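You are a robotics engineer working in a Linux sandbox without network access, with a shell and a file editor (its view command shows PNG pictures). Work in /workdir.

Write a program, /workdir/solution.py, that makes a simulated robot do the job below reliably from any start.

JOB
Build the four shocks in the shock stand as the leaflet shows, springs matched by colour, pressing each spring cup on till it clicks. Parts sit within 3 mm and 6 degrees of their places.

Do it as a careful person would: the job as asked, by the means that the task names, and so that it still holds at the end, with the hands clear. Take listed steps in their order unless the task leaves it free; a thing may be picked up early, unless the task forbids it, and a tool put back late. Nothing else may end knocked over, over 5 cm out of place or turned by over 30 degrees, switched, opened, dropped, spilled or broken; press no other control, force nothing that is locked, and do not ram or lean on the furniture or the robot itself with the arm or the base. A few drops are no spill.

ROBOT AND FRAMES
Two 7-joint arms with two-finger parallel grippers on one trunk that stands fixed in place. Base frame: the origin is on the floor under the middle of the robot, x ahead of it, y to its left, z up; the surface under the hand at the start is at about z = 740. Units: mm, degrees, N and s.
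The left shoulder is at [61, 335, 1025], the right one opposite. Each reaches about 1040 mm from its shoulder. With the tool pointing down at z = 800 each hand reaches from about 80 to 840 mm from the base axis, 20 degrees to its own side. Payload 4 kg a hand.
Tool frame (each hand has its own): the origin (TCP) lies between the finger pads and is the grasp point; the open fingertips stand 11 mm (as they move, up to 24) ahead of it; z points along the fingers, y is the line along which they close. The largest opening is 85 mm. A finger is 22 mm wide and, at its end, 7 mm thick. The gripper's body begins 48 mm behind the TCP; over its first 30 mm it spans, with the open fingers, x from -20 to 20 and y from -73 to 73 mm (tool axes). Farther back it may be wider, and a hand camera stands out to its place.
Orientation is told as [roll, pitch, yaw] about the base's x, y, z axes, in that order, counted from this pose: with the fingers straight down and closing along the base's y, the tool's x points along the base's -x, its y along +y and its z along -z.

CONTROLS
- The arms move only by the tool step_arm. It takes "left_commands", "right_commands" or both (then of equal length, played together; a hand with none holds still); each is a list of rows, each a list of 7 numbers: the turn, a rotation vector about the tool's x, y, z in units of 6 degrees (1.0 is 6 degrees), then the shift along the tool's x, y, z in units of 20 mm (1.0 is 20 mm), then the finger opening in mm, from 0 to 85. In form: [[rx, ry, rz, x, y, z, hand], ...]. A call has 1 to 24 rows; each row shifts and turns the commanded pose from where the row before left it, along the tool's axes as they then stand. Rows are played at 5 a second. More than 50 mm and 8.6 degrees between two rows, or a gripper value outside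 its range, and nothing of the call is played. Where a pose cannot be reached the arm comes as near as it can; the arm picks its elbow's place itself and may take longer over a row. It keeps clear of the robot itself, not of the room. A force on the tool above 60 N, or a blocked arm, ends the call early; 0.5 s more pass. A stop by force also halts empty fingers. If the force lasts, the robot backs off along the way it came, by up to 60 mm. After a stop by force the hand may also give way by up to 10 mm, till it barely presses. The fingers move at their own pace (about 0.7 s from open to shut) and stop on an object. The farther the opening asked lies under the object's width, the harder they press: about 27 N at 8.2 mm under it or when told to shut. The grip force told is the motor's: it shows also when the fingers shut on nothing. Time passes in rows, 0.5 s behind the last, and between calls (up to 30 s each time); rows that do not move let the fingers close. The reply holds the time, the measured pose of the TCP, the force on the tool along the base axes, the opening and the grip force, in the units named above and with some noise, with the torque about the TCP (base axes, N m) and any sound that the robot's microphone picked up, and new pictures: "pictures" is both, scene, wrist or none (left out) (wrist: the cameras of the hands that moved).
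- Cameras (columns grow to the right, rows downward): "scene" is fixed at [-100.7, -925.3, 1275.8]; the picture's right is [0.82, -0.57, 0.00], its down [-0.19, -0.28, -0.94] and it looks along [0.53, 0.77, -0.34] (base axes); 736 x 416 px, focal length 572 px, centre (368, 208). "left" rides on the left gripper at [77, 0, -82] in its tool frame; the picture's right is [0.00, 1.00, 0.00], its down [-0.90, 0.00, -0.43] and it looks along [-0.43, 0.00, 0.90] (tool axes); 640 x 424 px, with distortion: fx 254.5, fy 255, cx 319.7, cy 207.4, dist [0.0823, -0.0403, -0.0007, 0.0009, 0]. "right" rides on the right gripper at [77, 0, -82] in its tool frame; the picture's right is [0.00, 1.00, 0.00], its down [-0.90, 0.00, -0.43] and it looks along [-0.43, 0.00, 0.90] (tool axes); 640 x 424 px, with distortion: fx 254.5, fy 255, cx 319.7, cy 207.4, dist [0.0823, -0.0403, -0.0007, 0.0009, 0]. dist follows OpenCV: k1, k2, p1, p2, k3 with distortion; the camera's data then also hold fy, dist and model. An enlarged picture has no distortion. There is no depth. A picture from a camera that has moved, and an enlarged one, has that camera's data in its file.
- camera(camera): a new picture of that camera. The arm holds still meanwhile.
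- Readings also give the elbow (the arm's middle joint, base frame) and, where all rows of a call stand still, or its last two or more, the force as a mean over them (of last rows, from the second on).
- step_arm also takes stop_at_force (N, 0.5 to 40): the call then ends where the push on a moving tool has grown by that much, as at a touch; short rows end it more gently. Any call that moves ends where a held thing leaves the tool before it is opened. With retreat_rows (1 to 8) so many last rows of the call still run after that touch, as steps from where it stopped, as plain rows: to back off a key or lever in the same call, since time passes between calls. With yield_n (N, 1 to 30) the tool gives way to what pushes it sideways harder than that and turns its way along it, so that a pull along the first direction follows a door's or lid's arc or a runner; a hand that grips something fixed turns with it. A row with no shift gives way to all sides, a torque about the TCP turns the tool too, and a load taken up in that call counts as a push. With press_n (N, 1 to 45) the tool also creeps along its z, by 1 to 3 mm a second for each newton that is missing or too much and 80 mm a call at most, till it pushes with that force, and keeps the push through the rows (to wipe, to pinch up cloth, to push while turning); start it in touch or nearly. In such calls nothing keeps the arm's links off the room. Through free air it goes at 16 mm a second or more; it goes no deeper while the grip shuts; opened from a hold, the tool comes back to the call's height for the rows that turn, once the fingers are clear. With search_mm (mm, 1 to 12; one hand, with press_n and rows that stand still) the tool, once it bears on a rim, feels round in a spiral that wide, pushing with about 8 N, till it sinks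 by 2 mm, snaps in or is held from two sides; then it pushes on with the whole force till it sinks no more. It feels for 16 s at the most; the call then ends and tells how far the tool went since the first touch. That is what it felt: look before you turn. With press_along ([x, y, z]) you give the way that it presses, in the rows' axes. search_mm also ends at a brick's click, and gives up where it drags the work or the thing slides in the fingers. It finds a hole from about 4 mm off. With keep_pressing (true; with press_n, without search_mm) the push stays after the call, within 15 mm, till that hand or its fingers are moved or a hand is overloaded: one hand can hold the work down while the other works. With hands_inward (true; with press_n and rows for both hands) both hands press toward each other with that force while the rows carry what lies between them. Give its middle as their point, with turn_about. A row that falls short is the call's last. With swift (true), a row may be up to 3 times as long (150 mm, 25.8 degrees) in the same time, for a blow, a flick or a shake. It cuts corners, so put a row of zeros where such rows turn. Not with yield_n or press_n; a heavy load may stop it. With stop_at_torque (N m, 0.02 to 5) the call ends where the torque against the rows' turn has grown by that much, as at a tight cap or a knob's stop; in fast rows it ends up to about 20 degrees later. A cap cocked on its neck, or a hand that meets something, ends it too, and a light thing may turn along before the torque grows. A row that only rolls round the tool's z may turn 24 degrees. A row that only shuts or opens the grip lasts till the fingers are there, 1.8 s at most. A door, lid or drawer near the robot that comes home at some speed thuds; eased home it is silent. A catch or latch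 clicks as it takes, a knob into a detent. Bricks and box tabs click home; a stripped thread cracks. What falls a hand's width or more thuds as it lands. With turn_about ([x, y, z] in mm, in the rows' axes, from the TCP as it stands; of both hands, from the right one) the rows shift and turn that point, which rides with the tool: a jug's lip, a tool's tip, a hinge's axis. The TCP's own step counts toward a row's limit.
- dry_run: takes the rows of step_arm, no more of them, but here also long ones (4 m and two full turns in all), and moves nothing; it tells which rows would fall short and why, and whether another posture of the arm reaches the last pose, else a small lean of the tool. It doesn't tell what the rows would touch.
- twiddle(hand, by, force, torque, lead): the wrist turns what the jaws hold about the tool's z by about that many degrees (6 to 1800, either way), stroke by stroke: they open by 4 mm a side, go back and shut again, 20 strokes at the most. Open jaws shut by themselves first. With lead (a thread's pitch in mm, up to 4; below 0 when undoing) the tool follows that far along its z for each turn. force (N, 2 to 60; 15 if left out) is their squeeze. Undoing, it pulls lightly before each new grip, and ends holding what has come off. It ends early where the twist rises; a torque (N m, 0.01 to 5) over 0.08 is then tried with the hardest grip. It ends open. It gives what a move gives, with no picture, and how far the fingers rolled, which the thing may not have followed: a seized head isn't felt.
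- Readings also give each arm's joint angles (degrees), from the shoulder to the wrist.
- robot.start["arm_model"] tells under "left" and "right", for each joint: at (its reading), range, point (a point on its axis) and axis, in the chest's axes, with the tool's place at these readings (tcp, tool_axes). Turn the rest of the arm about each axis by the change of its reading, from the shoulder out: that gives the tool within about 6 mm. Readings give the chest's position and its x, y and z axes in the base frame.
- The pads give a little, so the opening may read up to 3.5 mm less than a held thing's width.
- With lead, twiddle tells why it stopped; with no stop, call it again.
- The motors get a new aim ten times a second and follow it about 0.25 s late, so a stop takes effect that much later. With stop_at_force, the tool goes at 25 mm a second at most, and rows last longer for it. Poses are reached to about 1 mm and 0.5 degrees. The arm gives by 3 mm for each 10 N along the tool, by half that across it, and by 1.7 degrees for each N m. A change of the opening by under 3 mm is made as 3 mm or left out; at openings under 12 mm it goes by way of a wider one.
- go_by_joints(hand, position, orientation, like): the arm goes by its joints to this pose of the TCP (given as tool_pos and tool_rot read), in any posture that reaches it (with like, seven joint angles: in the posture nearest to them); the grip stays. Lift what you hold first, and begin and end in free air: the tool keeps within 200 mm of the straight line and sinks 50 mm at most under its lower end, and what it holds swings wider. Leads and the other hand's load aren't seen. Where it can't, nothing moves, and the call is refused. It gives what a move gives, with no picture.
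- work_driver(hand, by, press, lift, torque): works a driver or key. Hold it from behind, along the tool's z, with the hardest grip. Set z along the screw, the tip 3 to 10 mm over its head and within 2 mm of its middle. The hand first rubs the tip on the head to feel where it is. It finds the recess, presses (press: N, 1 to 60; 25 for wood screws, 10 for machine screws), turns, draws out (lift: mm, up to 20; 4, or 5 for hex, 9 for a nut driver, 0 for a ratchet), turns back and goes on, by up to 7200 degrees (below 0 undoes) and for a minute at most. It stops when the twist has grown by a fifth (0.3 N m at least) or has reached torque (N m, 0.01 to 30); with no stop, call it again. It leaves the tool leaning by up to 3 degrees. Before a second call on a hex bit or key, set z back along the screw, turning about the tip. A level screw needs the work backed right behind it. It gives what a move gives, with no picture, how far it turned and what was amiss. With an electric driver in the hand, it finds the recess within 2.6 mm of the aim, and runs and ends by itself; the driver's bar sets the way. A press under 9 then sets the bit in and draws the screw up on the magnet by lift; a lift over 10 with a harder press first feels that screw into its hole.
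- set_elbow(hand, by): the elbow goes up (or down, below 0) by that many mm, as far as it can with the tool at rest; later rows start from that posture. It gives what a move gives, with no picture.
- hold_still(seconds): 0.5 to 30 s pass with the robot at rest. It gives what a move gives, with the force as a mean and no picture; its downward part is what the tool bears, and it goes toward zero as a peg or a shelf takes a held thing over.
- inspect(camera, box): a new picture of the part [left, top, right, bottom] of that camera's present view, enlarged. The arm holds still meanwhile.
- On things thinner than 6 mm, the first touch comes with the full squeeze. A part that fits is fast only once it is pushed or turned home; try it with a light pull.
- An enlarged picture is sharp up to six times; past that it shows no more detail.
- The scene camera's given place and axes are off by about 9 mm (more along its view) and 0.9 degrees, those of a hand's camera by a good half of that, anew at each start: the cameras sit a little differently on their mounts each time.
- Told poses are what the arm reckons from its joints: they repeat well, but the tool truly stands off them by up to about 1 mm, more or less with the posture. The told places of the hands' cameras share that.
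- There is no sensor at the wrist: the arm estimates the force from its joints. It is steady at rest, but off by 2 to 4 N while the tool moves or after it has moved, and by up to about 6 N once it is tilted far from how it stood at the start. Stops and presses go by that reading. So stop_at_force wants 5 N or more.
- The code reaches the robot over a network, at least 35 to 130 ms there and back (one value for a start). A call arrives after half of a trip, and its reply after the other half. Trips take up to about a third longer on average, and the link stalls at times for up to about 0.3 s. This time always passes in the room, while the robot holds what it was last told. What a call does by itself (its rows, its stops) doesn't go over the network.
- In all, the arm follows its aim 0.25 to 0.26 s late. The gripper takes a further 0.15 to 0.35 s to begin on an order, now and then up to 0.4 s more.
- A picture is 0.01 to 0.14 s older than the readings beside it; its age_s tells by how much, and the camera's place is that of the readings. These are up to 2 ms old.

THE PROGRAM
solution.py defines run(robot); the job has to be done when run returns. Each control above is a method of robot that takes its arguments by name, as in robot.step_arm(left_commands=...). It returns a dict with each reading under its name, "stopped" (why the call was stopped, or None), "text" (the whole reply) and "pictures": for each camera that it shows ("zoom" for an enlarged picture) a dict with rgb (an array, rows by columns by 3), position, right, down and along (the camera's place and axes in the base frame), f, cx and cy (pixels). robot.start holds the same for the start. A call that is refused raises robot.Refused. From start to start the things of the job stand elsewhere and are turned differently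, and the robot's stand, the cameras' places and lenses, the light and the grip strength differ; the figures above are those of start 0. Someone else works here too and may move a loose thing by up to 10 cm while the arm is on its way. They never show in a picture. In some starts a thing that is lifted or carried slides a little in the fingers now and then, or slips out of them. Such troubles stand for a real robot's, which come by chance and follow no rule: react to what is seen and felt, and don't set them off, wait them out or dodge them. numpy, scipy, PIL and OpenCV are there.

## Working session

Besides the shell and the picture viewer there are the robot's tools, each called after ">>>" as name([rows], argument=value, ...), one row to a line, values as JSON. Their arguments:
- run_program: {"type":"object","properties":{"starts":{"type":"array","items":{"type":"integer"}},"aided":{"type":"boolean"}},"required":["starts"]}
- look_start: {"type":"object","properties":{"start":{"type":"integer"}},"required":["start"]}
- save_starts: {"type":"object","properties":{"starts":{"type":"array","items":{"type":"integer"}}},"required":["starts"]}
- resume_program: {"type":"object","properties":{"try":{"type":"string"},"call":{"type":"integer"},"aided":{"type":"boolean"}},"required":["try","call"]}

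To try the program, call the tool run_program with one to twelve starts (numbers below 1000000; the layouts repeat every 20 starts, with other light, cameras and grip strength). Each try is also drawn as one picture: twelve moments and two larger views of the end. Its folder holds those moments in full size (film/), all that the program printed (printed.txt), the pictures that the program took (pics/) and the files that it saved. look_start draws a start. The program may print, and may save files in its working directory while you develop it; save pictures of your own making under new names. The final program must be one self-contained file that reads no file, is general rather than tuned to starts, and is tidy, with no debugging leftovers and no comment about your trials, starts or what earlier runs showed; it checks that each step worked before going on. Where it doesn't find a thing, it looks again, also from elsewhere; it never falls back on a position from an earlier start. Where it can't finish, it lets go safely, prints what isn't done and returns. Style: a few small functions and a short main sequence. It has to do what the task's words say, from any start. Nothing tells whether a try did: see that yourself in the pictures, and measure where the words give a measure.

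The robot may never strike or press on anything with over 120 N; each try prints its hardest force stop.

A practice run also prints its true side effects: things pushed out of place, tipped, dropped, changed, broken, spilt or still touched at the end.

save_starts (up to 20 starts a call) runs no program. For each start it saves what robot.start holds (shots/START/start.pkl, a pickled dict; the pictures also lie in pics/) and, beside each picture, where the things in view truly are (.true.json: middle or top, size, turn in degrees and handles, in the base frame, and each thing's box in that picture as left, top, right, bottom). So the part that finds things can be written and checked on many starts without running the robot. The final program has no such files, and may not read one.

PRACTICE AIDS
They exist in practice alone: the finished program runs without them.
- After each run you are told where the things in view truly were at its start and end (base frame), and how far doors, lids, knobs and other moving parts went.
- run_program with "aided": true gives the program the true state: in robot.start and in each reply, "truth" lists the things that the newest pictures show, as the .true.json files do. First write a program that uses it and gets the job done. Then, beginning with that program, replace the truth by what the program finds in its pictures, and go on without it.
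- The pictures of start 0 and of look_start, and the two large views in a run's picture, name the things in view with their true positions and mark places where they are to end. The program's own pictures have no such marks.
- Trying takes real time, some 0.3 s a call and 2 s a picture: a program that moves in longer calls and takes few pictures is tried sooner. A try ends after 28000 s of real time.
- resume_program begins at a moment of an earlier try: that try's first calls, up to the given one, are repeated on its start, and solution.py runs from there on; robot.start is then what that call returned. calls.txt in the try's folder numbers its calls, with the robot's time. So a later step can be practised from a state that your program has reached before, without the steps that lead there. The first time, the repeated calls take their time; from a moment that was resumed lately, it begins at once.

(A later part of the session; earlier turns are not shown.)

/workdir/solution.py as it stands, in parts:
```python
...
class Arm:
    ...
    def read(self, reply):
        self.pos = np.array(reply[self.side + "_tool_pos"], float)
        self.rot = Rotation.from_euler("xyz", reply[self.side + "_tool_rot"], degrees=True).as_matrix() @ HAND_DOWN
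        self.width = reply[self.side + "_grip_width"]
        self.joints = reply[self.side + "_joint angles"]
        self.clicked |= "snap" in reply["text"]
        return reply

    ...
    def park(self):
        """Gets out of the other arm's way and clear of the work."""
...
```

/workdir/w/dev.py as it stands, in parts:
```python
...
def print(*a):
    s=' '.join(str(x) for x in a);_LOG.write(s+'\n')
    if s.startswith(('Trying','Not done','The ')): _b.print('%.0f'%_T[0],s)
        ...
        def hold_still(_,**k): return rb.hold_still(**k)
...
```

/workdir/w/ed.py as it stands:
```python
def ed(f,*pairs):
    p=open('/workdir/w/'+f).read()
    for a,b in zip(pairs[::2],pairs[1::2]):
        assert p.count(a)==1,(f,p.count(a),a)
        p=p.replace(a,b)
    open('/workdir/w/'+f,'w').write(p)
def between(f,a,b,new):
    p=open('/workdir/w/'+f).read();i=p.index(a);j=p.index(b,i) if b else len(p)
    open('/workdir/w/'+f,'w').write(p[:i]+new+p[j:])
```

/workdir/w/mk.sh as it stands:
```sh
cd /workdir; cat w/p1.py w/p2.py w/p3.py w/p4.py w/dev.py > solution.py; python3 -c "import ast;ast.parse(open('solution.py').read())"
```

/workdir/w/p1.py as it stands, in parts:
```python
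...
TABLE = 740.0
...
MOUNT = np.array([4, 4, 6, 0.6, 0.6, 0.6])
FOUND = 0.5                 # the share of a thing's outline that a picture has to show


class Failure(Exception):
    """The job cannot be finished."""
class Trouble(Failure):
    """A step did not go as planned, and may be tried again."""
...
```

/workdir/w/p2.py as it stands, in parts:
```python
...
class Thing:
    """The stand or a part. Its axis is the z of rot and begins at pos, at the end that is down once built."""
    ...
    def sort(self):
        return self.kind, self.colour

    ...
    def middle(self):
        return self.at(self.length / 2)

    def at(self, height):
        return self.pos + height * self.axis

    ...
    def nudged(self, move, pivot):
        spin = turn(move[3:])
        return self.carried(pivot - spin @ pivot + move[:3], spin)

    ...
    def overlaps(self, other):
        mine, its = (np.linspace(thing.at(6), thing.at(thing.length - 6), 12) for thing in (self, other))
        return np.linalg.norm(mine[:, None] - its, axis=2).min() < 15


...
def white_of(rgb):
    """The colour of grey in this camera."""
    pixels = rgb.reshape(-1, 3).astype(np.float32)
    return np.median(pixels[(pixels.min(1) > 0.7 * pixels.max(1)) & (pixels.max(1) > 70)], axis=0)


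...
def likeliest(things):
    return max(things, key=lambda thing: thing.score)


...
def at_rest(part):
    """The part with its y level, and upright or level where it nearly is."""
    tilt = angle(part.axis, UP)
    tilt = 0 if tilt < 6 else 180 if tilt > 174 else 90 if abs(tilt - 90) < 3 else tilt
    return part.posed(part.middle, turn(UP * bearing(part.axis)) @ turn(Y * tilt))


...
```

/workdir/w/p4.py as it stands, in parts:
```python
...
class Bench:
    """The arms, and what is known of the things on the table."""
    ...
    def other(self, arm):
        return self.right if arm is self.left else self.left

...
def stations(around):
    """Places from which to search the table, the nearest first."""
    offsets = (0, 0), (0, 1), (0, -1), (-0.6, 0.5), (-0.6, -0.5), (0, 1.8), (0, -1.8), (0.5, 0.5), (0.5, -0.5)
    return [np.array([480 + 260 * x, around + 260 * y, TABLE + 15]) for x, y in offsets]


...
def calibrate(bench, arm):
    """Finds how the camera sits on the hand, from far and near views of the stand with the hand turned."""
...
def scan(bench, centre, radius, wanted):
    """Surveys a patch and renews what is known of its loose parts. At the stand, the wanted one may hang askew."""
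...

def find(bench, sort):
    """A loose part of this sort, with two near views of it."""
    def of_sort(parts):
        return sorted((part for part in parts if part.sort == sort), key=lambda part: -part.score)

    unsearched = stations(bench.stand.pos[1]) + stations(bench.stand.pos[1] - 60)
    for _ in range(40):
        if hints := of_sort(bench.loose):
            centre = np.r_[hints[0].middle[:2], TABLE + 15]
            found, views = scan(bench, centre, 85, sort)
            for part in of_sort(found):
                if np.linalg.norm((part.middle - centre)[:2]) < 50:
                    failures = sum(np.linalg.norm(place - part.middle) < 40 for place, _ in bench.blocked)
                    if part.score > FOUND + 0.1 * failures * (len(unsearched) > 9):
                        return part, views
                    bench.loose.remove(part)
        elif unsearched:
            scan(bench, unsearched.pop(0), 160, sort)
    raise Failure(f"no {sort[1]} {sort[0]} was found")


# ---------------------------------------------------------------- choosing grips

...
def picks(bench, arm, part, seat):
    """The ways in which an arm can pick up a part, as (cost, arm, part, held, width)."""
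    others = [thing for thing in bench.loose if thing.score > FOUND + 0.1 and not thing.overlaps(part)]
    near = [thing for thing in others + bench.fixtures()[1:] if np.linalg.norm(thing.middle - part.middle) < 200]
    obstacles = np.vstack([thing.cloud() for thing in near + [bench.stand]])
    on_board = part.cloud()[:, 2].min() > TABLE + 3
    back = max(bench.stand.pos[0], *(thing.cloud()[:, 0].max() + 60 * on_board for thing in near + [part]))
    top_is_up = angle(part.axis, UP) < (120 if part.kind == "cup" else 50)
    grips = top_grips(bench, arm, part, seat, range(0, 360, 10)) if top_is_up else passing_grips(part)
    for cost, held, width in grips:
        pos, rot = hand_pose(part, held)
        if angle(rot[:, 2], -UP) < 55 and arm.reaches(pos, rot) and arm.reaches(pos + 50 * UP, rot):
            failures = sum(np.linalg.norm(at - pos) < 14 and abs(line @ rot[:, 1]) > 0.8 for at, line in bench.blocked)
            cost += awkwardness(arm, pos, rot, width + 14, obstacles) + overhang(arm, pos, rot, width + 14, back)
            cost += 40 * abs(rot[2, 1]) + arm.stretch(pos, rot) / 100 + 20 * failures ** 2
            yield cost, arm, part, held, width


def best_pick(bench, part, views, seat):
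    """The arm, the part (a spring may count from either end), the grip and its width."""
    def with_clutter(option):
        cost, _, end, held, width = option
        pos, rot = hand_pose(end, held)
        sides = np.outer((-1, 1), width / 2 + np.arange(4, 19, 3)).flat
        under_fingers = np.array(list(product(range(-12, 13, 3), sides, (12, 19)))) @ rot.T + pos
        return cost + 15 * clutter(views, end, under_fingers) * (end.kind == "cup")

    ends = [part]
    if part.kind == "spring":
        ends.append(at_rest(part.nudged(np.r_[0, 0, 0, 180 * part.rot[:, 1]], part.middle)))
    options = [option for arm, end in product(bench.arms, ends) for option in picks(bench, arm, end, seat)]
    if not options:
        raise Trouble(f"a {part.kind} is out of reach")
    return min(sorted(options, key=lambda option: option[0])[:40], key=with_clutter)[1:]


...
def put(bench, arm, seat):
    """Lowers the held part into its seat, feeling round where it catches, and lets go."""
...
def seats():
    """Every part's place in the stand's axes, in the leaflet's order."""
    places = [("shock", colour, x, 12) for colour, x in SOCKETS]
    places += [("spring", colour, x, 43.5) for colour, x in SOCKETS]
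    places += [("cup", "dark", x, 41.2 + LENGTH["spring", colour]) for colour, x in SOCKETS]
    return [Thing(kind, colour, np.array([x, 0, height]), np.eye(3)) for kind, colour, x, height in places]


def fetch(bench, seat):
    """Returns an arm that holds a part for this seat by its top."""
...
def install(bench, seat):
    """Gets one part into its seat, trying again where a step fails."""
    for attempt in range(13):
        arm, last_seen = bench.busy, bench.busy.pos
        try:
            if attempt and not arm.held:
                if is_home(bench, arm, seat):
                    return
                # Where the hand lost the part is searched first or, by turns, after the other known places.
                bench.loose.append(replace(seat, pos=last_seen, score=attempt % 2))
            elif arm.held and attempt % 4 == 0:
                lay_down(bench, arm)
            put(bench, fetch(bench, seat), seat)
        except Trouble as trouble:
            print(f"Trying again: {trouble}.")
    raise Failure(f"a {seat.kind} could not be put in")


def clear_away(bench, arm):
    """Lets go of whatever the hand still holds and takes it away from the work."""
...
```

View /workdir/w/a.png

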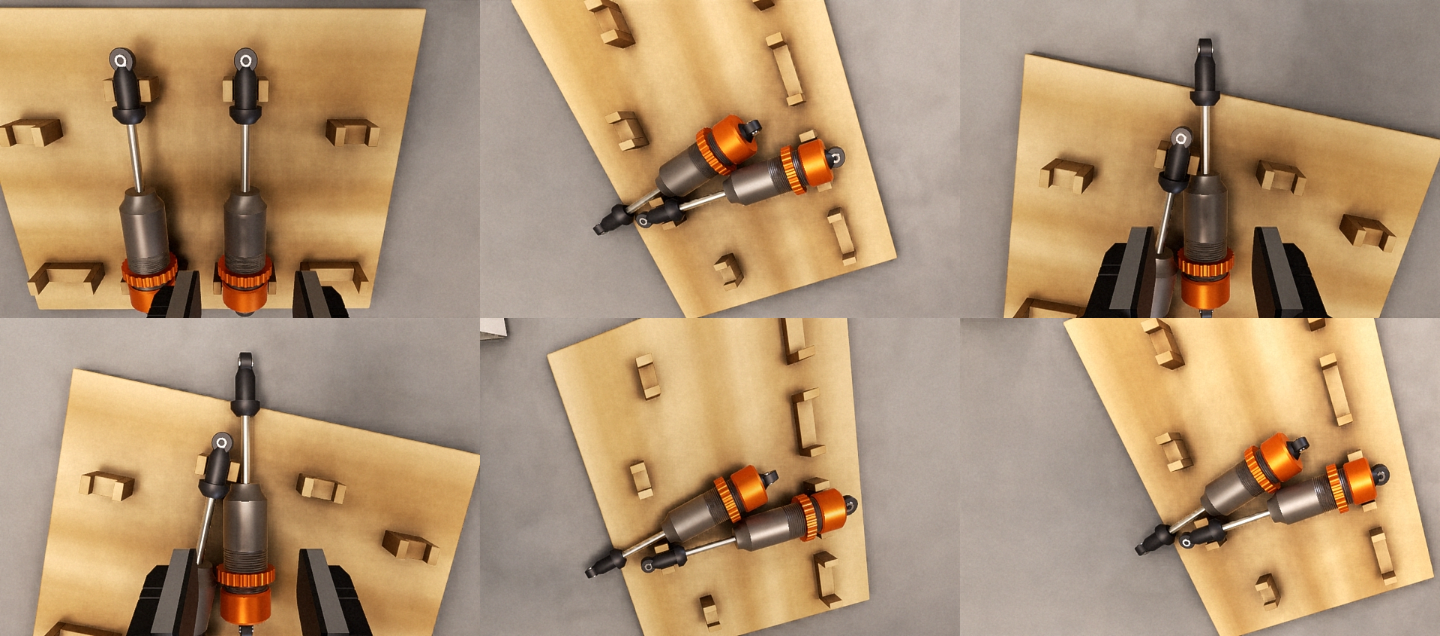

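```bash
cd /workdir/w; cp p2.py p2.bak; cp p4.py p4.bak; python3 - <<'E'
from ed import *
ed('p1.py','FOUND = 0.5                 # the share of a thing\'s outline that a picture has to show\n','FOUND = 0.5                 # the share of a thing\'s outline that a picture has to show\nATTEMPTS = 20               # for each part\n')
ed('p2.py','''        mine, its = (np.linspace(thing.at(6), thing.at(thing.length - 6), 12) for thing in (self, other))
''','''        share = 0.55 if self.kind == other.kind == "shock" else 1   # the thin rods of two shocks may lie closer
        mine, its = (np.linspace(thing.at(6), thing.at(share * thing.length - 6), 12) for thing in (self, other))
''')
between('p4.py','def find(bench, sort):','# ---------------------------------------------------------------- choosing','''def find(bench, sort):
    """Loose parts of this sort, with two near views of them. Where grips have failed, others are sought first."""
    def is_sure(part):
        failures = sum(np.linalg.norm(place - part.middle) < 40 for place, _ in bench.blocked)
        return part.score > FOUND + 0.1 * failures * (len(unsearched) > 9)

    unsearched = stations(bench.stand.pos[1]) + stations(bench.stand.pos[1] - 60)
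    for _ in range(40):
        if hints := [part for part in bench.loose if part.sort == sort]:
            centre = np.r_[likeliest(hints).middle[:2], TABLE + 15]
            found, views = scan(bench, centre, 85, sort)
            near = [part for part in found if part.sort == sort and np.linalg.norm((part.middle - centre)[:2]) < 50]
            if parts := list(filter(is_sure, near)):
                return parts, views
            bench.loose = [part for part in bench.loose if part not in near]
        elif unsearched:
            scan(bench, unsearched.pop(0), 160, sort)
    raise Failure(f"no {sort[1]} {sort[0]} was found")


''')
ed('p4.py','''def best_pick(bench, part, views, seat):
    """The arm, the part (a spring may count from either end), the grip and its width."""
''','''def best_pick(bench, parts, views, seat):
    """The arm, the part that is easiest to take (a spring may count from either end), the grip and its width."""
''','''    ends = [part]
    if part.kind == "spring":
        ends.append(at_rest(part.nudged(np.r_[0, 0, 0, 180 * part.rot[:, 1]], part.middle)))
''','''    ends = parts + [at_rest(part.nudged(np.r_[0, 0, 0, 180 * part.rot[:, 1]], part.middle))
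                    for part in parts if part.kind == "spring"]
''','raise Trouble(f"a {part.kind} is out of reach")','raise Trouble(f"a {seat.kind} is out of reach")',
'[:40], key=with_clutter)','[:40 * len(parts)], key=with_clutter)',
'+ 20 * failures ** 2\n','+ 20 * failures ** 2 - 20 * part.score\n',
'    for attempt in range(13):\n','    for attempt in range(ATTEMPTS + 1):\n',
'            put(bench, fetch(bench, seat), seat)\n','            if attempt < ATTEMPTS:\n                put(bench, fetch(bench, seat), seat)\n')
E
cat > resumetest.py <<'E'

def run(robot):
    st=dict(robot.hold_still(seconds=.5));st['pictures']={s:robot.camera(camera=s)['pictures'][s] for s in('left','right')}
    st['arm_model']={s:{'point':[None,[61,y,0]]} for s,y in(('left',335),('right',-335))};st['chest position']=[0,0,1024.7]
    class R:
        start=st
        def __getattr__(s,n): return getattr(robot,n)
    b=Bench(R());b.left.white=b.right.white=None
    for a in b.arms: a.white=white_of(cv2.imread('/workdir/runs/030_start270/pics/000_%s.png'%a.side)[:,:,::-1]) if __import__('os').path.exists('/workdir/runs') else white_of(st['pictures'][a.side]['rgb'])
    for a in b.arms: a.park();calibrate(b,a)
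    b.built=seats()[:2];b.loose=[Thing('shock','orange',np.array([530,240,700.]),np.eye(3),1)]
    for s in seats()[2:4]: install(b,s);b.built.append(s)
    for a in b.arms: clear_away(b,a)
    _b.print('\n'.join(l[:100] for l in open('log.txt').read().split('\n') if 'travel' not in l and ' fit ' not in l and 'feel' not in l and 'cup' not in l and 'spring' not in l))
E
bash mk.sh; cat resumetest.py >> ../solution.py; awk 'length>120' p?.py | wc -l
```

```text
0
```

>>> resume_program(try="030_start270", call=181)

```text
start 270: the program ran to its end; ended at 5498 s after 1545 calls; force stops 0; side effects: none; picture: runs/031_start270/film.png
truly, at the start (base frame, mm): shock stand middle [528.0, -12.0, 757.0], turned 53.0 degrees; short shock absorber middle [491.0, 312.0, 764.0], turned 108.0 degrees; long shock absorber middle [514.0, 271.0, 764.0], turned 108.0 degrees; long shock absorber middle [528.0, 228.0, 764.0], turned 108.0 degrees; short shock absorber middle [534.0, 181.0, 764.0], turned 108.0 degrees; long coil spring middle [618.0, -204.0, 752.0], turned 91.0 degrees; short coil spring middle [550.0, -247.0, 773.0], turned -90.0 degrees; short coil spring middle [550.0, -293.0, 773.0], turned -90.0 degrees; long coil spring middle [540.0, -409.0, 752.0], turned -4.0 degrees; spring cup middle [449.0, -211.0, 749.0], turned -93.0 degrees; spring cup middle [490.0, -247.0, 752.0], turned -90.0 degrees; spring cup middle [490.0, -293.0, 752.0], turned -90.0 degrees; spring cup middle [490.0, -339.0, 752.0], turned -90.0 degrees; peg board middle [520.0, -270.0, 751.0], turned -90.0 degrees; notched board middle [522.0, 250.0, 752.0], turned -72.0 degrees; leaflet middle [756.0, -28.0, 873.0], turned -85.0 degrees
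truly, at the end (base frame, mm): shock stand middle [528.0, -12.0, 757.0], turned 53.0 degrees; short shock absorber middle [489.0, -65.0, 806.0], turned 55.0 degrees; long shock absorber middle [541.0, 6.0, 815.0], turned 68.0 degrees; long shock absorber middle [568.0, 41.0, 815.0], turned 158.0 degrees; short shock absorber middle [515.0, -30.0, 806.0], turned 53.0 degrees; long coil spring middle [618.0, -204.0, 752.0], turned 91.0 degrees; short coil spring middle [550.0, -247.0, 773.0], turned -90.0 degrees; short coil spring middle [550.0, -293.0, 773.0], turned -90.0 degrees; long coil spring middle [540.0, -409.0, 752.0], turned -4.0 degrees; spring cup middle [449.0, -211.0, 749.0], turned -93.0 degrees; spring cup middle [490.0, -247.0, 752.0], turned -90.0 degrees; spring cup middle [490.0, -293.0, 752.0], turned -90.0 degrees; spring cup middle [490.0, -339.0, 752.0], turned -90.0 degrees; peg board middle [520.0, -270.0, 751.0], turned -90.0 degrees; notched board middle [524.0, 248.0, 752.0], turned -73.0 degrees; sensor plug middle [634.0, 485.0, 746.0], turned 90.0 degrees
. -100.] cpu 0.2
     ! 4875.1 left [519.   89.5 945. ] F -3.2 w 0.0 stopped in row 13 (left hand): the held thing le
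Trying again: the part left the fingers.
  scan [519.   89.5 755. ] 85 v375 cpu 25.1 
      shock orange 0.86 at [535.5  40.7 762.3] ax [ 72 -65  25]  
      shock orange 0.35 at [554.6  39.8 805.5] ax [-34   7  94]  
  scan [535.5  40.7 755. ] 85 v377 cpu 28.3 
      shock orange 0.90 at [535.7  41.  761.6] ax [ 72 -65  25] 
  pick left shock orange 0.90 at [535.7  41.  761.6] ax [ 72 -65  25] heldax [100.   0.   0.] yaw 13
  closed 4952.2 left 18.8 F 2.7 grip 34.5
  handover shock orange 0.92 at [528.   0. 965.] ax [  0 -71  71] heldax [   0.    0. -100.] cpu 0.2
  closed 4969.0 right 8.8 F 6.3 grip 34.7
DONE 4997.0 shock 22
  scan [559.3 265.9 755. ] 85 v385 cpu 14.2 
      shock orange 0.72 at [558.6 266.9 754.1] ax [ 82  56 -10] 
  scan [480.  -11.6 755. ] 160 v387 cpu 42.7 
      shock orange 0.42 at [ 575.5 -198.9  780.7] ax [-58 -67 -46] 
  scan [ 575.5 -198.9  755. ] 85 v389 cpu 17.4 
  scan [480.  248.4 755. ] 160 v391 cpu 22.6 
      shock orange 0.81 at [559.3 266.9 754.3] ax [ 82  56 -11] 
  scan [559.3 266.9 755. ] 85 v393 cpu 12.3 
      shock orange 0.65 at [558.5 266.8 754.8] ax [ 82  56 -10] 
  scan [ 480.  -271.6  755. ] 160 v395 cpu 15.3 
  scan [324.  118.4 755. ] 160 v397 cpu 28.2 
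      shock orange 0.42 at [552.4 261.5 756.8] ax [83 55  0] 
  scan [552.4 261.5 755. ] 85 v399 cpu 8.2 
      shock orange 0.67 at [558.4 266.6 755.5] ax [ 82  56 -11] 
  scan [ 324.  -141.6  755. ] 160 v401 cpu 27.2 
  scan [480.  456.4 755. ] 160 v403 cpu 16.2 
  scan [ 480.  -479.6  755. ] 160 v405 cpu 11.9 
  scan [610.  118.4 755. ] 160 v407 cpu 28.5 
      shock orange 0.81 at [559.4 267.2 753.9] ax [ 81  57 -12] 
  scan [559.4 267.2 755. ] 85 v409 cpu 4.8 
      shock orange 0.69 at [558.6 266.6 754.8] ax [ 82  56 -10] 
  scan [ 610.  -141.6  755. ] 160 v411 cpu 19.4 
  scan [480.  -71.6 755. ] 160 v413 cpu 26.1 
  scan [480.  188.4 755. ] 160 v415 cpu 20.2 
      shock orange 0.82 at [559.6 267.  754.1] ax [ 82  56 -11] 
  scan [559.6 267.  755. ] 85 v417 cpu 8.5 
      shock orange 0.71 at [558.5 266.8 754.5] ax [ 82  56 -10] 
  pick left shock orange 0.71 at [558.5 266.8 754.5] ax [ 82  56 -10] heldax [100.   0.   0.] yaw -1
  closed 5447.2 left 24.8 F -1.7 grip 34.7
  handover shock orange 0.83 at [527.9   0.  965. ] ax [  0 -71  71] heldax [   0.    0. -100.] cpu 
  closed 5467.6 right 8.8 F 6.0 grip 35.4
DONE 5494.8 shock 66
```

```bash
cd /workdir; cp w/clean_030.py solution.py; wc -l solution.py; diff <(cat w/p1.py w/p2.py w/p3.py w/p4.py) w/clean_030.py
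```

```text
1154 solution.py
47d46
< ATTEMPTS = 20               # for each part
166,167c165
<         share = 0.55 if self.kind == other.kind == "shock" else 1   # the thin rods of two shocks may lie closer
<         mine, its = (np.linspace(thing.at(6), thing.at(share * thing.length - 6), 12) for thing in (self, other))
---
>         mine, its = (np.linspace(thing.at(6), thing.at(thing.length - 6), 12) for thing in (self, other))
755,758c753,755
<     """Loose parts of this sort, with two near views of them. Where grips have failed, others are sought first."""
<     def is_sure(part):
<         failures = sum(np.linalg.norm(place - part.middle) < 40 for place, _ in bench.blocked)
<         return part.score > FOUND + 0.1 * failures * (len(unsearched) > 9)
---
>     """A loose part of this sort, with two near views of it."""
>     def of_sort(parts):
>         return sorted((part for part in parts if part.sort == sort), key=lambda part: -part.score)
762,763c759,760
<         if hints := [part for part in bench.loose if part.sort == sort]:
<             centre = np.r_[likeliest(hints).middle[:2], TABLE + 15]
---
>         if hints := of_sort(bench.loose):
>             centre = np.r_[hints[0].middle[:2], TABLE + 15]
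765,768c762,767
<             near = [part for part in found if part.sort == sort and np.linalg.norm((part.middle - centre)[:2]) < 50]
<             if parts := list(filter(is_sure, near)):
<                 return parts, views
<             bench.loose = [part for part in bench.loose if part not in near]
---
>             for part in of_sort(found):
>                 if np.linalg.norm((part.middle - centre)[:2]) < 50:
>                     failures = sum(np.linalg.norm(place - part.middle) < 40 for place, _ in bench.blocked)
>                     if part.score > FOUND + 0.1 * failures * (len(unsearched) > 9):
>                         return part, views
>                     bench.loose.remove(part)
855c854
<             cost += 40 * abs(rot[2, 1]) + arm.stretch(pos, rot) / 100 + 20 * failures ** 2 - 20 * part.score
---
>             cost += 40 * abs(rot[2, 1]) + arm.stretch(pos, rot) / 100 + 20 * failures ** 2
859,860c858,859
< def best_pick(bench, parts, views, seat):
<     """The arm, the part that is easiest to take (a spring may count from either end), the grip and its width."""
---
> def best_pick(bench, part, views, seat):
>     """The arm, the part (a spring may count from either end), the grip and its width."""
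868,869c867,869
<     ends = parts + [at_rest(part.nudged(np.r_[0, 0, 0, 180 * part.rot[:, 1]], part.middle))
<                     for part in parts if part.kind == "spring"]
---
>     ends = [part]
>     if part.kind == "spring":
>         ends.append(at_rest(part.nudged(np.r_[0, 0, 0, 180 * part.rot[:, 1]], part.middle)))
872,873c872,873
<         raise Trouble(f"a {seat.kind} is out of reach")
<     return min(sorted(options, key=lambda option: option[0])[:40 * len(parts)], key=with_clutter)[1:]
---
>         raise Trouble(f"a {part.kind} is out of reach")
>     return min(sorted(options, key=lambda option: option[0])[:40], key=with_clutter)[1:]
1114c1114
<     for attempt in range(ATTEMPTS + 1):
---
>     for attempt in range(13):
1124,1125c1124
<             if attempt < ATTEMPTS:
<                 put(bench, fetch(bench, seat), seat)
---
>             put(bench, fetch(bench, seat), seat)
```

```bash
cd /workdir; cat w/p4.py
```

```text
# ---------------------------------------------------------------- finding things

class Bench:
    """The arms, and what is known of the things on the table."""

    def __init__(self, robot):
        self.arms = self.left, self.right = Arm(robot, "left"), Arm(robot, "right")
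        self.busy = self.left
        self.stand = None
        self.built = []     # the parts in the stand, in its axes
        self.loose = []     # the parts seen lying about
        self.blocked = []   # place and closing line of grips that failed

    def other(self, arm):
        return self.right if arm is self.left else self.left

    def use(self, arm):
        """Gives the table over to this arm."""
        self.other(arm).park()
        arm.rise()
        self.busy = arm
        return arm

    def in_base(self, part):
        return part.carried(self.stand.pos, self.stand.rot)

    def fixtures(self):
        """The stand and what is built in it."""
        return [self.stand] + [self.in_base(part) for part in self.built]


def survey(arm, centre, radius):
    """Two views from side by side of a patch of the table."""
    rot, height = hand_down(90 * arm.sign), max(250, 2.3 * radius)
    patch = corners(np.array([[centre, (1.4 * radius, radius, 0)]]))[0]
    views = []
    for ahead in (40, -70) if arm.pos[0] > centre[0] else (-70, 40):
        pos = centre + ahead * X + (height - 91) * UP - (77 - 0.14 * height) * rot[:, 0]
        arm.travel(arm.above(pos, rot, arm.held), rot)
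        views.append(arm.look(patch))
    return views


def stations(around):
    """Places from which to search the table, the nearest first."""
    offsets = (0, 0), (0, 1), (0, -1), (-0.6, 0.5), (-0.6, -0.5), (0, 1.8), (0, -1.8), (0.5, 0.5), (0.5, -0.5)
    return [np.array([480 + 260 * x, around + 260 * y, TABLE + 15]) for x, y in offsets]


def stand_in(view, centre, others=()):
    """The stand as one view shows it, or None."""
    likely = guesses("stand", "both", [view], centre, 160)[:2]
    found = [fit(guess, [view], others, UNCALIBRATED, reach=6) for guess in likely]
    return max((stand for stand in found if stand.score > FOUND + 0.1), key=lambda stand: stand.score, default=None)


def search_stand(bench, arm):
    """Surveys the table till two views show the stand."""
    for centre in stations(bench.stand.pos[1] if bench.stand else 20):
        views = survey(arm, centre, 160)
        stands = [stand_in(view, centre, [arm.holding()] if arm.held else []) for view in views]
        if all(stands):
            bench.stand = fit_mount(stands, views)[1]
            return views
    raise Trouble("the stand was not found")


def calibrate(bench, arm):
    """Finds how the camera sits on the hand, from far and near views of the stand with the hand turned."""
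    for _ in range(3):
        views = search_stand(bench, bench.use(arm))
        stands, centre = [bench.stand] * len(views), bench.stand.middle
        for winding, height in ((60, 110), (130, 190), (200, 110), (270, 140)):
            rot = hand_down(bearing(centre - arm.shoulder) + arm.sign * winding)
            arm.travel(arm.drawn_in(centre + height * UP - 25 * rot[:, 0], rot), rot)
            view = arm.look(bench.stand.cloud(), 20)
            if stand := stand_in(view, centre):
                stands, views = stands + [stand], views + [view]
        arm.mount, bench.stand = fit_mount(stands, views)
        if len(views) > 4 and all(fit(bench.stand, [view], (), FLAT, reach=2).score > FOUND for view in views):
            return
    raise Trouble(f"the {arm.side} camera could not be calibrated")


def is_possible(bench, part, askew):
    """Whether a loose part could be there: lying clear of the seats, or askew at the stand but not in what is built."""
    places, count = [bench.in_base(seat) for seat in seats()], len(bench.built)
    off = [np.linalg.norm((place.pos - part.middle)[:2]) for place in places]
    if askew and min(off) < 80:
        on_its_way = off[count] < 22 and part.middle[2] > places[count].middle[2] - 4
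        return on_its_way or not any(map(part.overlaps, places[:count]))
    return min(off) > 22 and -5 < part.cloud()[:, 2].min() - TABLE < 18


def parts_in(bench, views, centre, radius, sort, askew):
    """The loose parts of a sort in a patch. Behind the stand, the leaflet's print may pass for one."""
    patch = 1.4 * radius, radius + 30
    likely = [guess for guess in guesses(*sort, views, centre, 1.2 * radius, askew)
              if (abs(guess.middle - centre)[:2] < patch).all() and is_possible(bench, guess, askew)]
    for guess in likely[:12 if askew else 8]:
        part = at_rest((fit_cup if guess.kind == "cup" else fit)(guess, views, bench.fixtures()))
        enough = 0.65 if part.middle[0] > bench.stand.pos[0] + 150 else 0.35
        if part.score > enough and is_possible(bench, part, askew):
            yield part


def scan(bench, centre, radius, wanted):
    """Surveys a patch and renews what is known of its loose parts. At the stand, the wanted one may hang askew."""
    at_stand = np.linalg.norm((centre - bench.stand.pos)[:2]) < 130
    radius = max(radius, 130 * at_stand)
    views = survey(bench.use(bench.left if centre[1] > bench.stand.pos[1] else bench.right), centre, radius)
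    if at_stand and fit(bench.stand, views, bench.fixtures()[1:], FLAT, reach=2).score < 0.3:
        search_stand(bench, bench.busy)
        raise Trouble("the stand has moved")
    searches = {(seat.sort, askew) for seat in seats()[len(bench.built):]
                for askew in (False, at_stand and seat.sort == wanted)}
    found = [part for search in sorted(searches) for part in parts_in(bench, views, centre, radius, *search)]
    found = distinct(found, Thing.overlaps, lambda part: part.score + 0.25 * (part.sort == wanted))
    bench.loose = found + [old for old in bench.loose if np.linalg.norm((old.middle - centre)[:2]) > 0.8 * radius
                           and not any(new.overlaps(old) and new.score > old.score - 0.1 for new in found)]
    return found, views


def find(bench, sort):
    """Loose parts of this sort, with two near views of them. Where grips have failed, others are sought first."""
    def is_sure(part):
        failures = sum(np.linalg.norm(place - part.middle) < 40 for place, _ in bench.blocked)
        return part.score > FOUND + 0.1 * failures * (len(unsearched) > 9)

    unsearched = stations(bench.stand.pos[1]) + stations(bench.stand.pos[1] - 60)
    for _ in range(40):
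        if hints := [part for part in bench.loose if part.sort == sort]:
            centre = np.r_[likeliest(hints).middle[:2], TABLE + 15]
            found, views = scan(bench, centre, 85, sort)
            near = [part for part in found if part.sort == sort and np.linalg.norm((part.middle - centre)[:2]) < 50]
            if parts := list(filter(is_sure, near)):
                return parts, views
            bench.loose = [part for part in bench.loose if part not in near]
        elif unsearched:
            scan(bench, unsearched.pop(0), 160, sort)
    raise Failure(f"no {sort[1]} {sort[0]} was found")


# ---------------------------------------------------------------- choosing grips

def grip(part, frame, lean, width, tips):
    """The part in tool axes when held by a hand with these axes in the part's, leaned about its closing line."""
    corner = 11 * abs(np.sin(np.radians(lean))) if lean in LEANS else 0
    tips = np.r_[tips[:2], tips[2] % part.length] - corner * frame[:, 2]
    rot = frame @ turn(Y * lean)
    return replace(part, pos=fingertip(width) * UP - tips @ rot, rot=rot.T), width


def hand_pose(part, held):
    """Where the hand is when the part, held in this way, is at its place."""
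    rot = part.rot @ held.rot.T
    return part.pos - rot @ held.pos, rot


def awkwardness(arm, pos, rot, opening, obstacles):
    """Grows with a hand's lean, the wrist's winding and the nearness of obstacles; endless where out of reach."""
    if not arm.reaches(pos, rot):
        return np.inf
    boxes = arm.boxes(opening)
    outside = abs(((obstacles - pos) @ rot)[:, None] - boxes[:, 0]) - boxes[:, 1]
    room = (np.linalg.norm(outside.clip(0), axis=2) + outside.max(2).clip(None, 0)).min()
    return (max(0, 12 - room) ** 2 / 8 + ((arm.winding(pos, rot) - 150) / 100) ** 2 + (angle(rot[:, 2], -UP) / 20) ** 2
            + max(0, 330 - arm.stretch(pos, rot)) / 10)


def overhang(arm, pos, rot, opening, back):
    """Grows as the hand nears the table, or a leaflet that might stand, leaning away, right behind x = back."""
    x, _, z = (np.vstack(corners(arm.boxes(opening))) @ rot.T + pos).T
    return max(0, (x - back - (z - TABLE) / 2).max() + 5) / 2 + 5 * max(0, TABLE - z.min())


def best_placing(bench, arm, held, seat, avoid=(0, 0, 0)):
    """The seat turned to suit the hand best, with its cost. A shock's eye faces across the row, as in the leaflet."""
    beside = [part for part in bench.built if part.pos[0] != seat.pos[0]]
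    obstacles = np.vstack([thing.cloud() for thing in [bench.stand, *map(bench.in_base, beside)]])
    options = []
    for spin in range(0, 360, 10):
        pos, rot = hand_pose(bench.in_base(seat.spun(spin)), held)
        cost = awkwardness(arm, pos, rot, TOP_GRIP[seat.kind][0] + 14, obstacles)
        cost += overhang(arm, pos, rot, 40, obstacles[:, 0].max() + 25)
        cost += 40 * abs(seat.spun(spin).rot[0, 0]) * (seat.kind == "shock") + 10 * abs(rot[:, 1] @ avoid)
        if arm.reaches(pos + (HOVER - bench.in_base(seat).pos[2]) * UP, rot):
            options.append((cost, seat.spun(spin)))
    return min(options, key=lambda option: option[0], default=(np.inf, None))


def top_grips(bench, arm, part, seat, spins):
    """Grips from the part's top with which the arm can put it in its seat, as (cost, held, width)."""
    tipped = part.kind == "cup" and angle(part.axis, UP) > 25
    for lean in (*LEANS, -45, 45) if tipped else LEANS:
        grips = [grip(part, turn(UP * spin) @ HAND_DOWN, lean, *TOP_GRIP[part.kind]) for spin in spins]
        cost = abs(lean) / 3 + best_placing(bench, arm, grips[0][0], seat)[0]
        if cost < np.inf:
            yield from ((cost, held, width) for held, width in grips)


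def passing_grips(part):
    """Grips that leave a part's top free, as (cost, held, width): on a cup from below, else from the side."""
    frames = [(0, FROM_SIDE), (15, FROM_SIDE @ turn(UP * 180))]
    if part.kind == "cup":
        frames = [(0, turn(UP * spin)) for spin in range(0, 360, 10)]
    for (rank, hold), (cost, frame), lean in product(enumerate(PASSING_GRIPS[part.kind]), frames, LEANS):
        yield cost + 4 * rank + abs(lean) / 6, *grip(part, frame, lean, *hold)


def picks(bench, arm, part, seat):
    """The ways in which an arm can pick up a part, as (cost, arm, part, held, width)."""
    others = [thing for thing in bench.loose if thing.score > FOUND + 0.1 and not thing.overlaps(part)]
    near = [thing for thing in others + bench.fixtures()[1:] if np.linalg.norm(thing.middle - part.middle) < 200]
    obstacles = np.vstack([thing.cloud() for thing in near + [bench.stand]])
    on_board = part.cloud()[:, 2].min() > TABLE + 3
    back = max(bench.stand.pos[0], *(thing.cloud()[:, 0].max() + 60 * on_board for thing in near + [part]))
    top_is_up = angle(part.axis, UP) < (120 if part.kind == "cup" else 50)
    grips = top_grips(bench, arm, part, seat, range(0, 360, 10)) if top_is_up else passing_grips(part)
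    for cost, held, width in grips:
        pos, rot = hand_pose(part, held)
        if angle(rot[:, 2], -UP) < 55 and arm.reaches(pos, rot) and arm.reaches(pos + 50 * UP, rot):
            failures = sum(np.linalg.norm(at - pos) < 14 and abs(line @ rot[:, 1]) > 0.8 for at, line in bench.blocked)
            cost += awkwardness(arm, pos, rot, width + 14, obstacles) + overhang(arm, pos, rot, width + 14, back)
            cost += 40 * abs(rot[2, 1]) + arm.stretch(pos, rot) / 100 + 20 * failures ** 2 - 20 * part.score
            yield cost, arm, part, held, width


def best_pick(bench, parts, views, seat):
    """The arm, the part that is easiest to take (a spring may count from either end), the grip and its width."""
    def with_clutter(option):
        cost, _, end, held, width = option
        pos, rot = hand_pose(end, held)
        sides = np.outer((-1, 1), width / 2 + np.arange(4, 19, 3)).flat
        under_fingers = np.array(list(product(range(-12, 13, 3), sides, (12, 19)))) @ rot.T + pos
        return cost + 15 * clutter(views, end, under_fingers) * (end.kind == "cup")

    ends = parts + [at_rest(part.nudged(np.r_[0, 0, 0, 180 * part.rot[:, 1]], part.middle))
                    for part in parts if part.kind == "spring"]
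    options = [option for arm, end in product(bench.arms, ends) for option in picks(bench, arm, end, seat)]
    if not options:
        raise Trouble(f"a {seat.kind} is out of reach")
    return min(sorted(options, key=lambda option: option[0])[:40 * len(parts)], key=with_clutter)[1:]


def best_handover(bench, giver, seat):
    """Where the part is held out, and the other arm's grip on its top with the grip's width."""
    taker, options = bench.other(giver), []
    grips = list(top_grips(bench, taker, giver.held, seat, range(0, 360, 180 if seat.kind == "shock" else 30)))
    lattice = np.array(list(product(np.linspace(-1, 1, 5), repeat=3)))
    hand = np.vstack([middle + half * lattice for middle, half in giver.boxes(giver.width + 14)])
    fixed = np.vstack([thing.cloud() for thing in bench.fixtures()])
    meeting = np.maximum(MEETING, bench.stand.pos * X)      # well in from the table's edge
    for tilt, spin in product([90], range(0, 360, 30)) if seat.kind == "cup" else product((35, 45, 55, 65), [0]):
        rot = turn(UP * 90 * taker.sign) @ turn(Y * tilt) @ turn(UP * spin)
        part = replace(giver.held, pos=meeting - giver.held.length / 2 * rot[:, 2], rot=rot)
        pos, rot = hand_pose(part, giver.held)
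        own = awkwardness(giver, pos, rot, giver.width, fixed)
        obstacles = np.vstack([hand @ rot.T + pos, fixed])
        for cost, held, width in grips:
            cost += own + awkwardness(taker, *hand_pose(part, held), width + 24, obstacles)
            options.append((cost, part, held, width))
    cost, *choice = min(options, key=lambda option: option[0], default=(np.inf,))
    if cost == np.inf:
        raise Trouble("the part cannot be handed over")
    return choice


# ---------------------------------------------------------------- handling parts

def close_on(arm, part, width):
    """Shuts the fingers on the part, which they centre between them."""
    arm.set_fingers(0)
    if abs(arm.width - width) > 2.5:
        arm.set_fingers(width + 14)
        raise Trouble(f"the fingers did not close on the {part.kind}")
    held = part.relative(arm.pos, arm.rot)
    held = held.nudged(np.r_[0, 0, 0, swing(held.axis, held.axis * [1, 0, 1])], 15 * UP)
    arm.held, arm.clicked = replace(held, pos=held.pos * [1, 0, 1]), False


def pick(bench, arm, part, held, width):
    """Takes a part from above, after a last look at it from close by."""
    pos, rot = hand_pose(part, held)
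    bench.loose = [thing for thing in bench.loose if not thing.overlaps(part)]
    bench.blocked.append((pos, rot[:, 1]))
    bench.use(arm).opening = width + 14
    arm.travel(arm.above(pos, rot), rot)
    if arm.feel_to(pos + 50 * UP, step=5)[0] > 6:
        raise Trouble(f"the hand met something over the {part.kind}")
    seen = fit(part, [arm.look(part.cloud(), 10)], bench.loose + bench.fixtures(), RESTING)
    if seen.score < FOUND:
        raise Trouble(f"the {part.kind} is no longer where it was")
    pos, rot = hand_pose(seen.nudged(np.r_[0, 0, 0, swing(seen.axis, at_rest(seen).axis)], seen.middle), held)
    arm.feel_to(pos + 35 * UP, rot)
    short, reply = arm.feel_to(pos)
    if short > 4:
        raise Trouble(f"the fingers met something beside the {part.kind}")
    arm.line(pos + (short + 2) * UP if reply["stopped"] else pos, rot)
    close_on(arm, seen, width)
    bench.blocked.pop()
    arm.rise()


def measure_held(bench, arm):
    """Looks how the part sits in the fingers, where it may have slid or turned."""
    part, pads = arm.holding(), arm.pos + 15 * arm.rot[:, 2]
    view = arm.look(part.cloud(), 12)
    best = first = fit(part, [view], bench.fixtures(), HELD, pads)
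    for slide, twist in product((0, 5, -5, 10, 15), (0, 8, -8, 16, -16)):
        seen = fit(part.nudged(np.r_[-slide * UP, twist * arm.rot[:, 1]], pads), [view], bench.fixtures(), HELD, pads)
        if seen.score > max(best.score, first.score + 0.08):
            best = seen
    if best.score < 0.4:
        raise Trouble(f"the {part.kind} is not seen in the fingers")
    arm.held = best.relative(arm.pos, arm.rot)


def hand_over(bench, giver, seat):
    """Holds a part that was lying out to the other hand, which takes it by its top."""
    taker = bench.other(giver)
    part, held, width = best_handover(bench, giver, seat)
    giver.travel(*hand_pose(part, giver.held))
    if seat.kind != "cup":      # the fingers hide too much of a cup held from below
        measure_held(bench, giver)
    part = giver.holding()
    pos, rot = hand_pose(part, held)
    taker.opening = width + 24
    try:
        taker.travel(pos + 70 * part.axis, rot)
        taker.line(pos + 30 * part.axis, rot)
        if taker.feel_to(pos)[0] > 4:
            raise Trouble(f"the second hand did not get to the {part.kind}")
        taker.line(pos, rot)
        close_on(taker, part, width)
    except Trouble:
        taker.line(pos + 70 * part.axis)
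        raise
    giver.let_go()
    giver.line(giver.pos - 70 * unit(giver.rot[:, 2] + part.axis), step=15)
    return bench.use(taker)


def renew_stand(bench, arm):
    """Measures the stand from where the hand is, and searches for it if it is not there."""
    others = bench.fixtures()[1:] + ([arm.holding()] if arm.held else [])
    seen = fit(bench.stand, [arm.look(bench.stand.cloud(), 10)], others, FLAT, reach=3)
    if seen.score > FOUND + 0.1:
        bench.stand = seen
    else:
        arm.rise()
        search_stand(bench, arm)


def line_up(bench, arm, seat):
    """Holds the part upright over its seat, measuring both anew. Returns the hand's place for the seat."""
    for again in range(5):
        goal = bench.in_base(seat)
        pos, rot = hand_pose(goal, arm.held)
        hover = pos + (HOVER - goal.pos[2]) * UP
        if again and np.linalg.norm(hover - arm.pos) < 6 and angle(rot[:, 2], arm.rot[:, 2]) < 4:
            arm.line(hover, rot)
            return pos
        arm.travel(hover, rot)
        renew_stand(bench, arm)
        measure_held(bench, arm)
    raise Trouble(f"the {seat.kind} did not come to rest over its seat")


def put(bench, arm, seat):
    """Lowers the held part into its seat, feeling round where it catches, and lets go."""
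    cost, seat = best_placing(bench, arm, arm.held, seat)
    if cost == np.inf:
        raise Trouble("the seat is out of reach")
    pos = line_up(bench, arm, seat)
    if seat.kind == "shock":
        if arm.feel_to(pos + 36 * UP, step=5)[0] > 8:
            raise Trouble("the way to the socket is not free")
        renew_stand(bench, arm)
        pos = hand_pose(bench.in_base(seat), arm.held)[0]
    for aim in [pos] + [pos + 2 * turn(UP * way) @ X for way in (0, 180, 60, 240, 120, 300)]:
        if np.linalg.norm((aim - arm.pos)[:2]) > 10:
            raise Trouble("the stand has moved")
        arm.line(np.r_[aim[:2], arm.pos[2] + 5 * (aim is not pos)])
        if arm.feel_to(aim - 2 * UP * (seat.kind == "shock"), step=3)[0] < 6:
            return arm.let_go()
    raise Trouble(f"the {seat.kind} caught on the way to its seat")


def press_home(bench, arm, seat, depth):
    """Presses on a cup with the fingertips on both sides of the rod end; the arm gives by the depth."""
    top, rot = bench.in_base(seat).at(seat.length), hand_down(tilt_and_yaw(arm.rot)[1])
    rot = rot if arm.reaches(top + 80 * UP, rot) else arm.rot
    pos = top - fingertip(12) * rot[:, 2] + 20 * rot[2, 0] * rot[:, 0]
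    arm.opening = 36.0
    arm.travel(arm.above(pos, rot), rot)
    if arm.feel_to(pos + 8 * UP, rot)[0] > 5:
        raise Trouble("the way to the cup is not free")
    arm.set_fingers(12)
    stroke = [*np.linspace(-6, depth, 14), depth, depth, 8, 4, 0, -4]
    arm.play([(pos - sunk * UP, rot) for sunk in stroke], stop_at_force=28.0)
    arm.line(pos + 8 * UP)
    arm.set_fingers(36)
    arm.rise()


def centre_spring(bench, arm, seat):
    """Squeezes a cup and the top of its spring into line, from a new side, as the cup may be caught on the coil."""
    _, held, width = min(top_grips(bench, arm, seat, seat, [0]), key=lambda option: option[0])
    pos, rot = hand_pose(bench.in_base(best_placing(bench, arm, held, seat, avoid=arm.rot[:, 1])[1]), held)
    arm.opening = width + 12
    arm.travel(arm.above(pos, rot), rot)
    if arm.feel_to(pos - 6 * UP)[0] < 4:
        arm.set_fingers(0)
        arm.set_fingers(width + 12)
    arm.rise()


def is_seated(bench, arm, seat):
    """Whether the hand's camera shows the part in its seat, from where it is or else from other sides."""
    if np.linalg.norm((bench.in_base(seat).pos - arm.pos)[:2]) > 50:
        return False
    arm.rise()
    for winding in None, 90, 210:
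        if winding:
            rot = hand_down(bearing(bench.stand.pos - arm.shoulder) + arm.sign * winding)
            arm.travel(arm.above(bench.in_base(seat).pos, rot), rot)
            renew_stand(bench, arm)
        goal = bench.in_base(seat)
        seen = fit(goal, [arm.look(goal.cloud(), 12)], bench.fixtures(), SEATED, goal.pos, reach=3)
        if seen.score > FOUND and np.linalg.norm(seen.pos - goal.pos) < 3 and angle(seen.axis, UP) < 6:
            return True
    return False


def is_home(bench, arm, seat):
    """Whether the part is in its seat for good, which a cup is only once it has clicked."""
    for attempt in range(4):
        if not is_seated(bench, arm, seat):
            return False
        if seat.kind == "cup" and not arm.clicked:
            if attempt:
                centre_spring(bench, arm, seat)
            press_home(bench, arm, seat, 13 + attempt)
        if seat.kind != "cup" or arm.clicked:
            return True
    return False


def lay_down(bench, arm):
    """Sets what the hand holds on a free patch of the table near the stand."""
    things = np.vstack([thing.cloud() for thing in bench.loose + bench.fixtures()])
    spots = [bench.stand.pos + (x, y, 0) for x, y in product((-90, -50), range(-120, 121, 40))]
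    spot = max(spots, key=lambda spot: np.linalg.norm((things - spot)[:, :2], axis=1).min())
    rot = hand_down(tilt_and_yaw(arm.rot)[1])
    bench.use(arm).travel(arm.above(spot, rot, arm.held), rot)
    arm.feel_to(arm.pos + (TABLE - arm.holding().cloud()[:, 2].min()) * UP)
    bench.loose.append(arm.holding())
    arm.let_go()
    arm.rise()


# ---------------------------------------------------------------- the job

def seats():
    """Every part's place in the stand's axes, in the leaflet's order."""
    places = [("shock", colour, x, 12) for colour, x in SOCKETS]
    places += [("spring", colour, x, 43.5) for colour, x in SOCKETS]
    places += [("cup", "dark", x, 41.2 + LENGTH["spring", colour]) for colour, x in SOCKETS]
    return [Thing(kind, colour, np.array([x, 0, height]), np.eye(3)) for kind, colour, x, height in places]


def fetch(bench, seat):
    """Returns an arm that holds a part for this seat by its top."""
    arm = next((arm for arm in bench.arms if arm.held), None)
    if not arm:
        arm, *choice = best_pick(bench, *find(bench, seat.sort), seat)
        pick(bench, arm, *choice)
    return bench.use(arm) if arm.held.axis[2] < -0.55 else hand_over(bench, bench.use(arm), seat)


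def install(bench, seat):
    """Gets one part into its seat, trying again where a step fails."""
    for attempt in range(ATTEMPTS + 1):
        arm, last_seen = bench.busy, bench.busy.pos
        try:
            if attempt and not arm.held:
                if is_home(bench, arm, seat):
                    return
                # Where the hand lost the part is searched first or, by turns, after the other known places.
                bench.loose.append(replace(seat, pos=last_seen, score=attempt % 2))
            elif arm.held and attempt % 4 == 0:
                lay_down(bench, arm)
            if attempt < ATTEMPTS:
                put(bench, fetch(bench, seat), seat)
        except Trouble as trouble:
            print(f"Trying again: {trouble}.")
    raise Failure(f"a {seat.kind} could not be put in")


def clear_away(bench, arm):
    """Lets go of whatever the hand still holds and takes it away from the work."""
    try:
        if arm.held:
            lay_down(bench, arm)
        arm.park()
    except Trouble as trouble:
        print(f"The {arm.side} arm is not cleared away: {trouble}.")


def run(robot):
    bench = Bench(robot)
    try:
        for arm, station in (bench.left, 1), (bench.right, 2):
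            arm.park()
            calibrate(bench, arm)
            scan(bench, stations(bench.stand.pos[1])[station], 160, None)
        for seat in seats():
            install(bench, seat)
            bench.built.append(seat)
    except Failure as failure:
        missing = ", ".join(f"{seat.colour} {seat.kind}" for seat in seats()[len(bench.built):])
        print(f"Not done, as {failure}. Still to be put in: {missing}.")
    for arm in bench.arms:
        clear_away(bench, arm)
```

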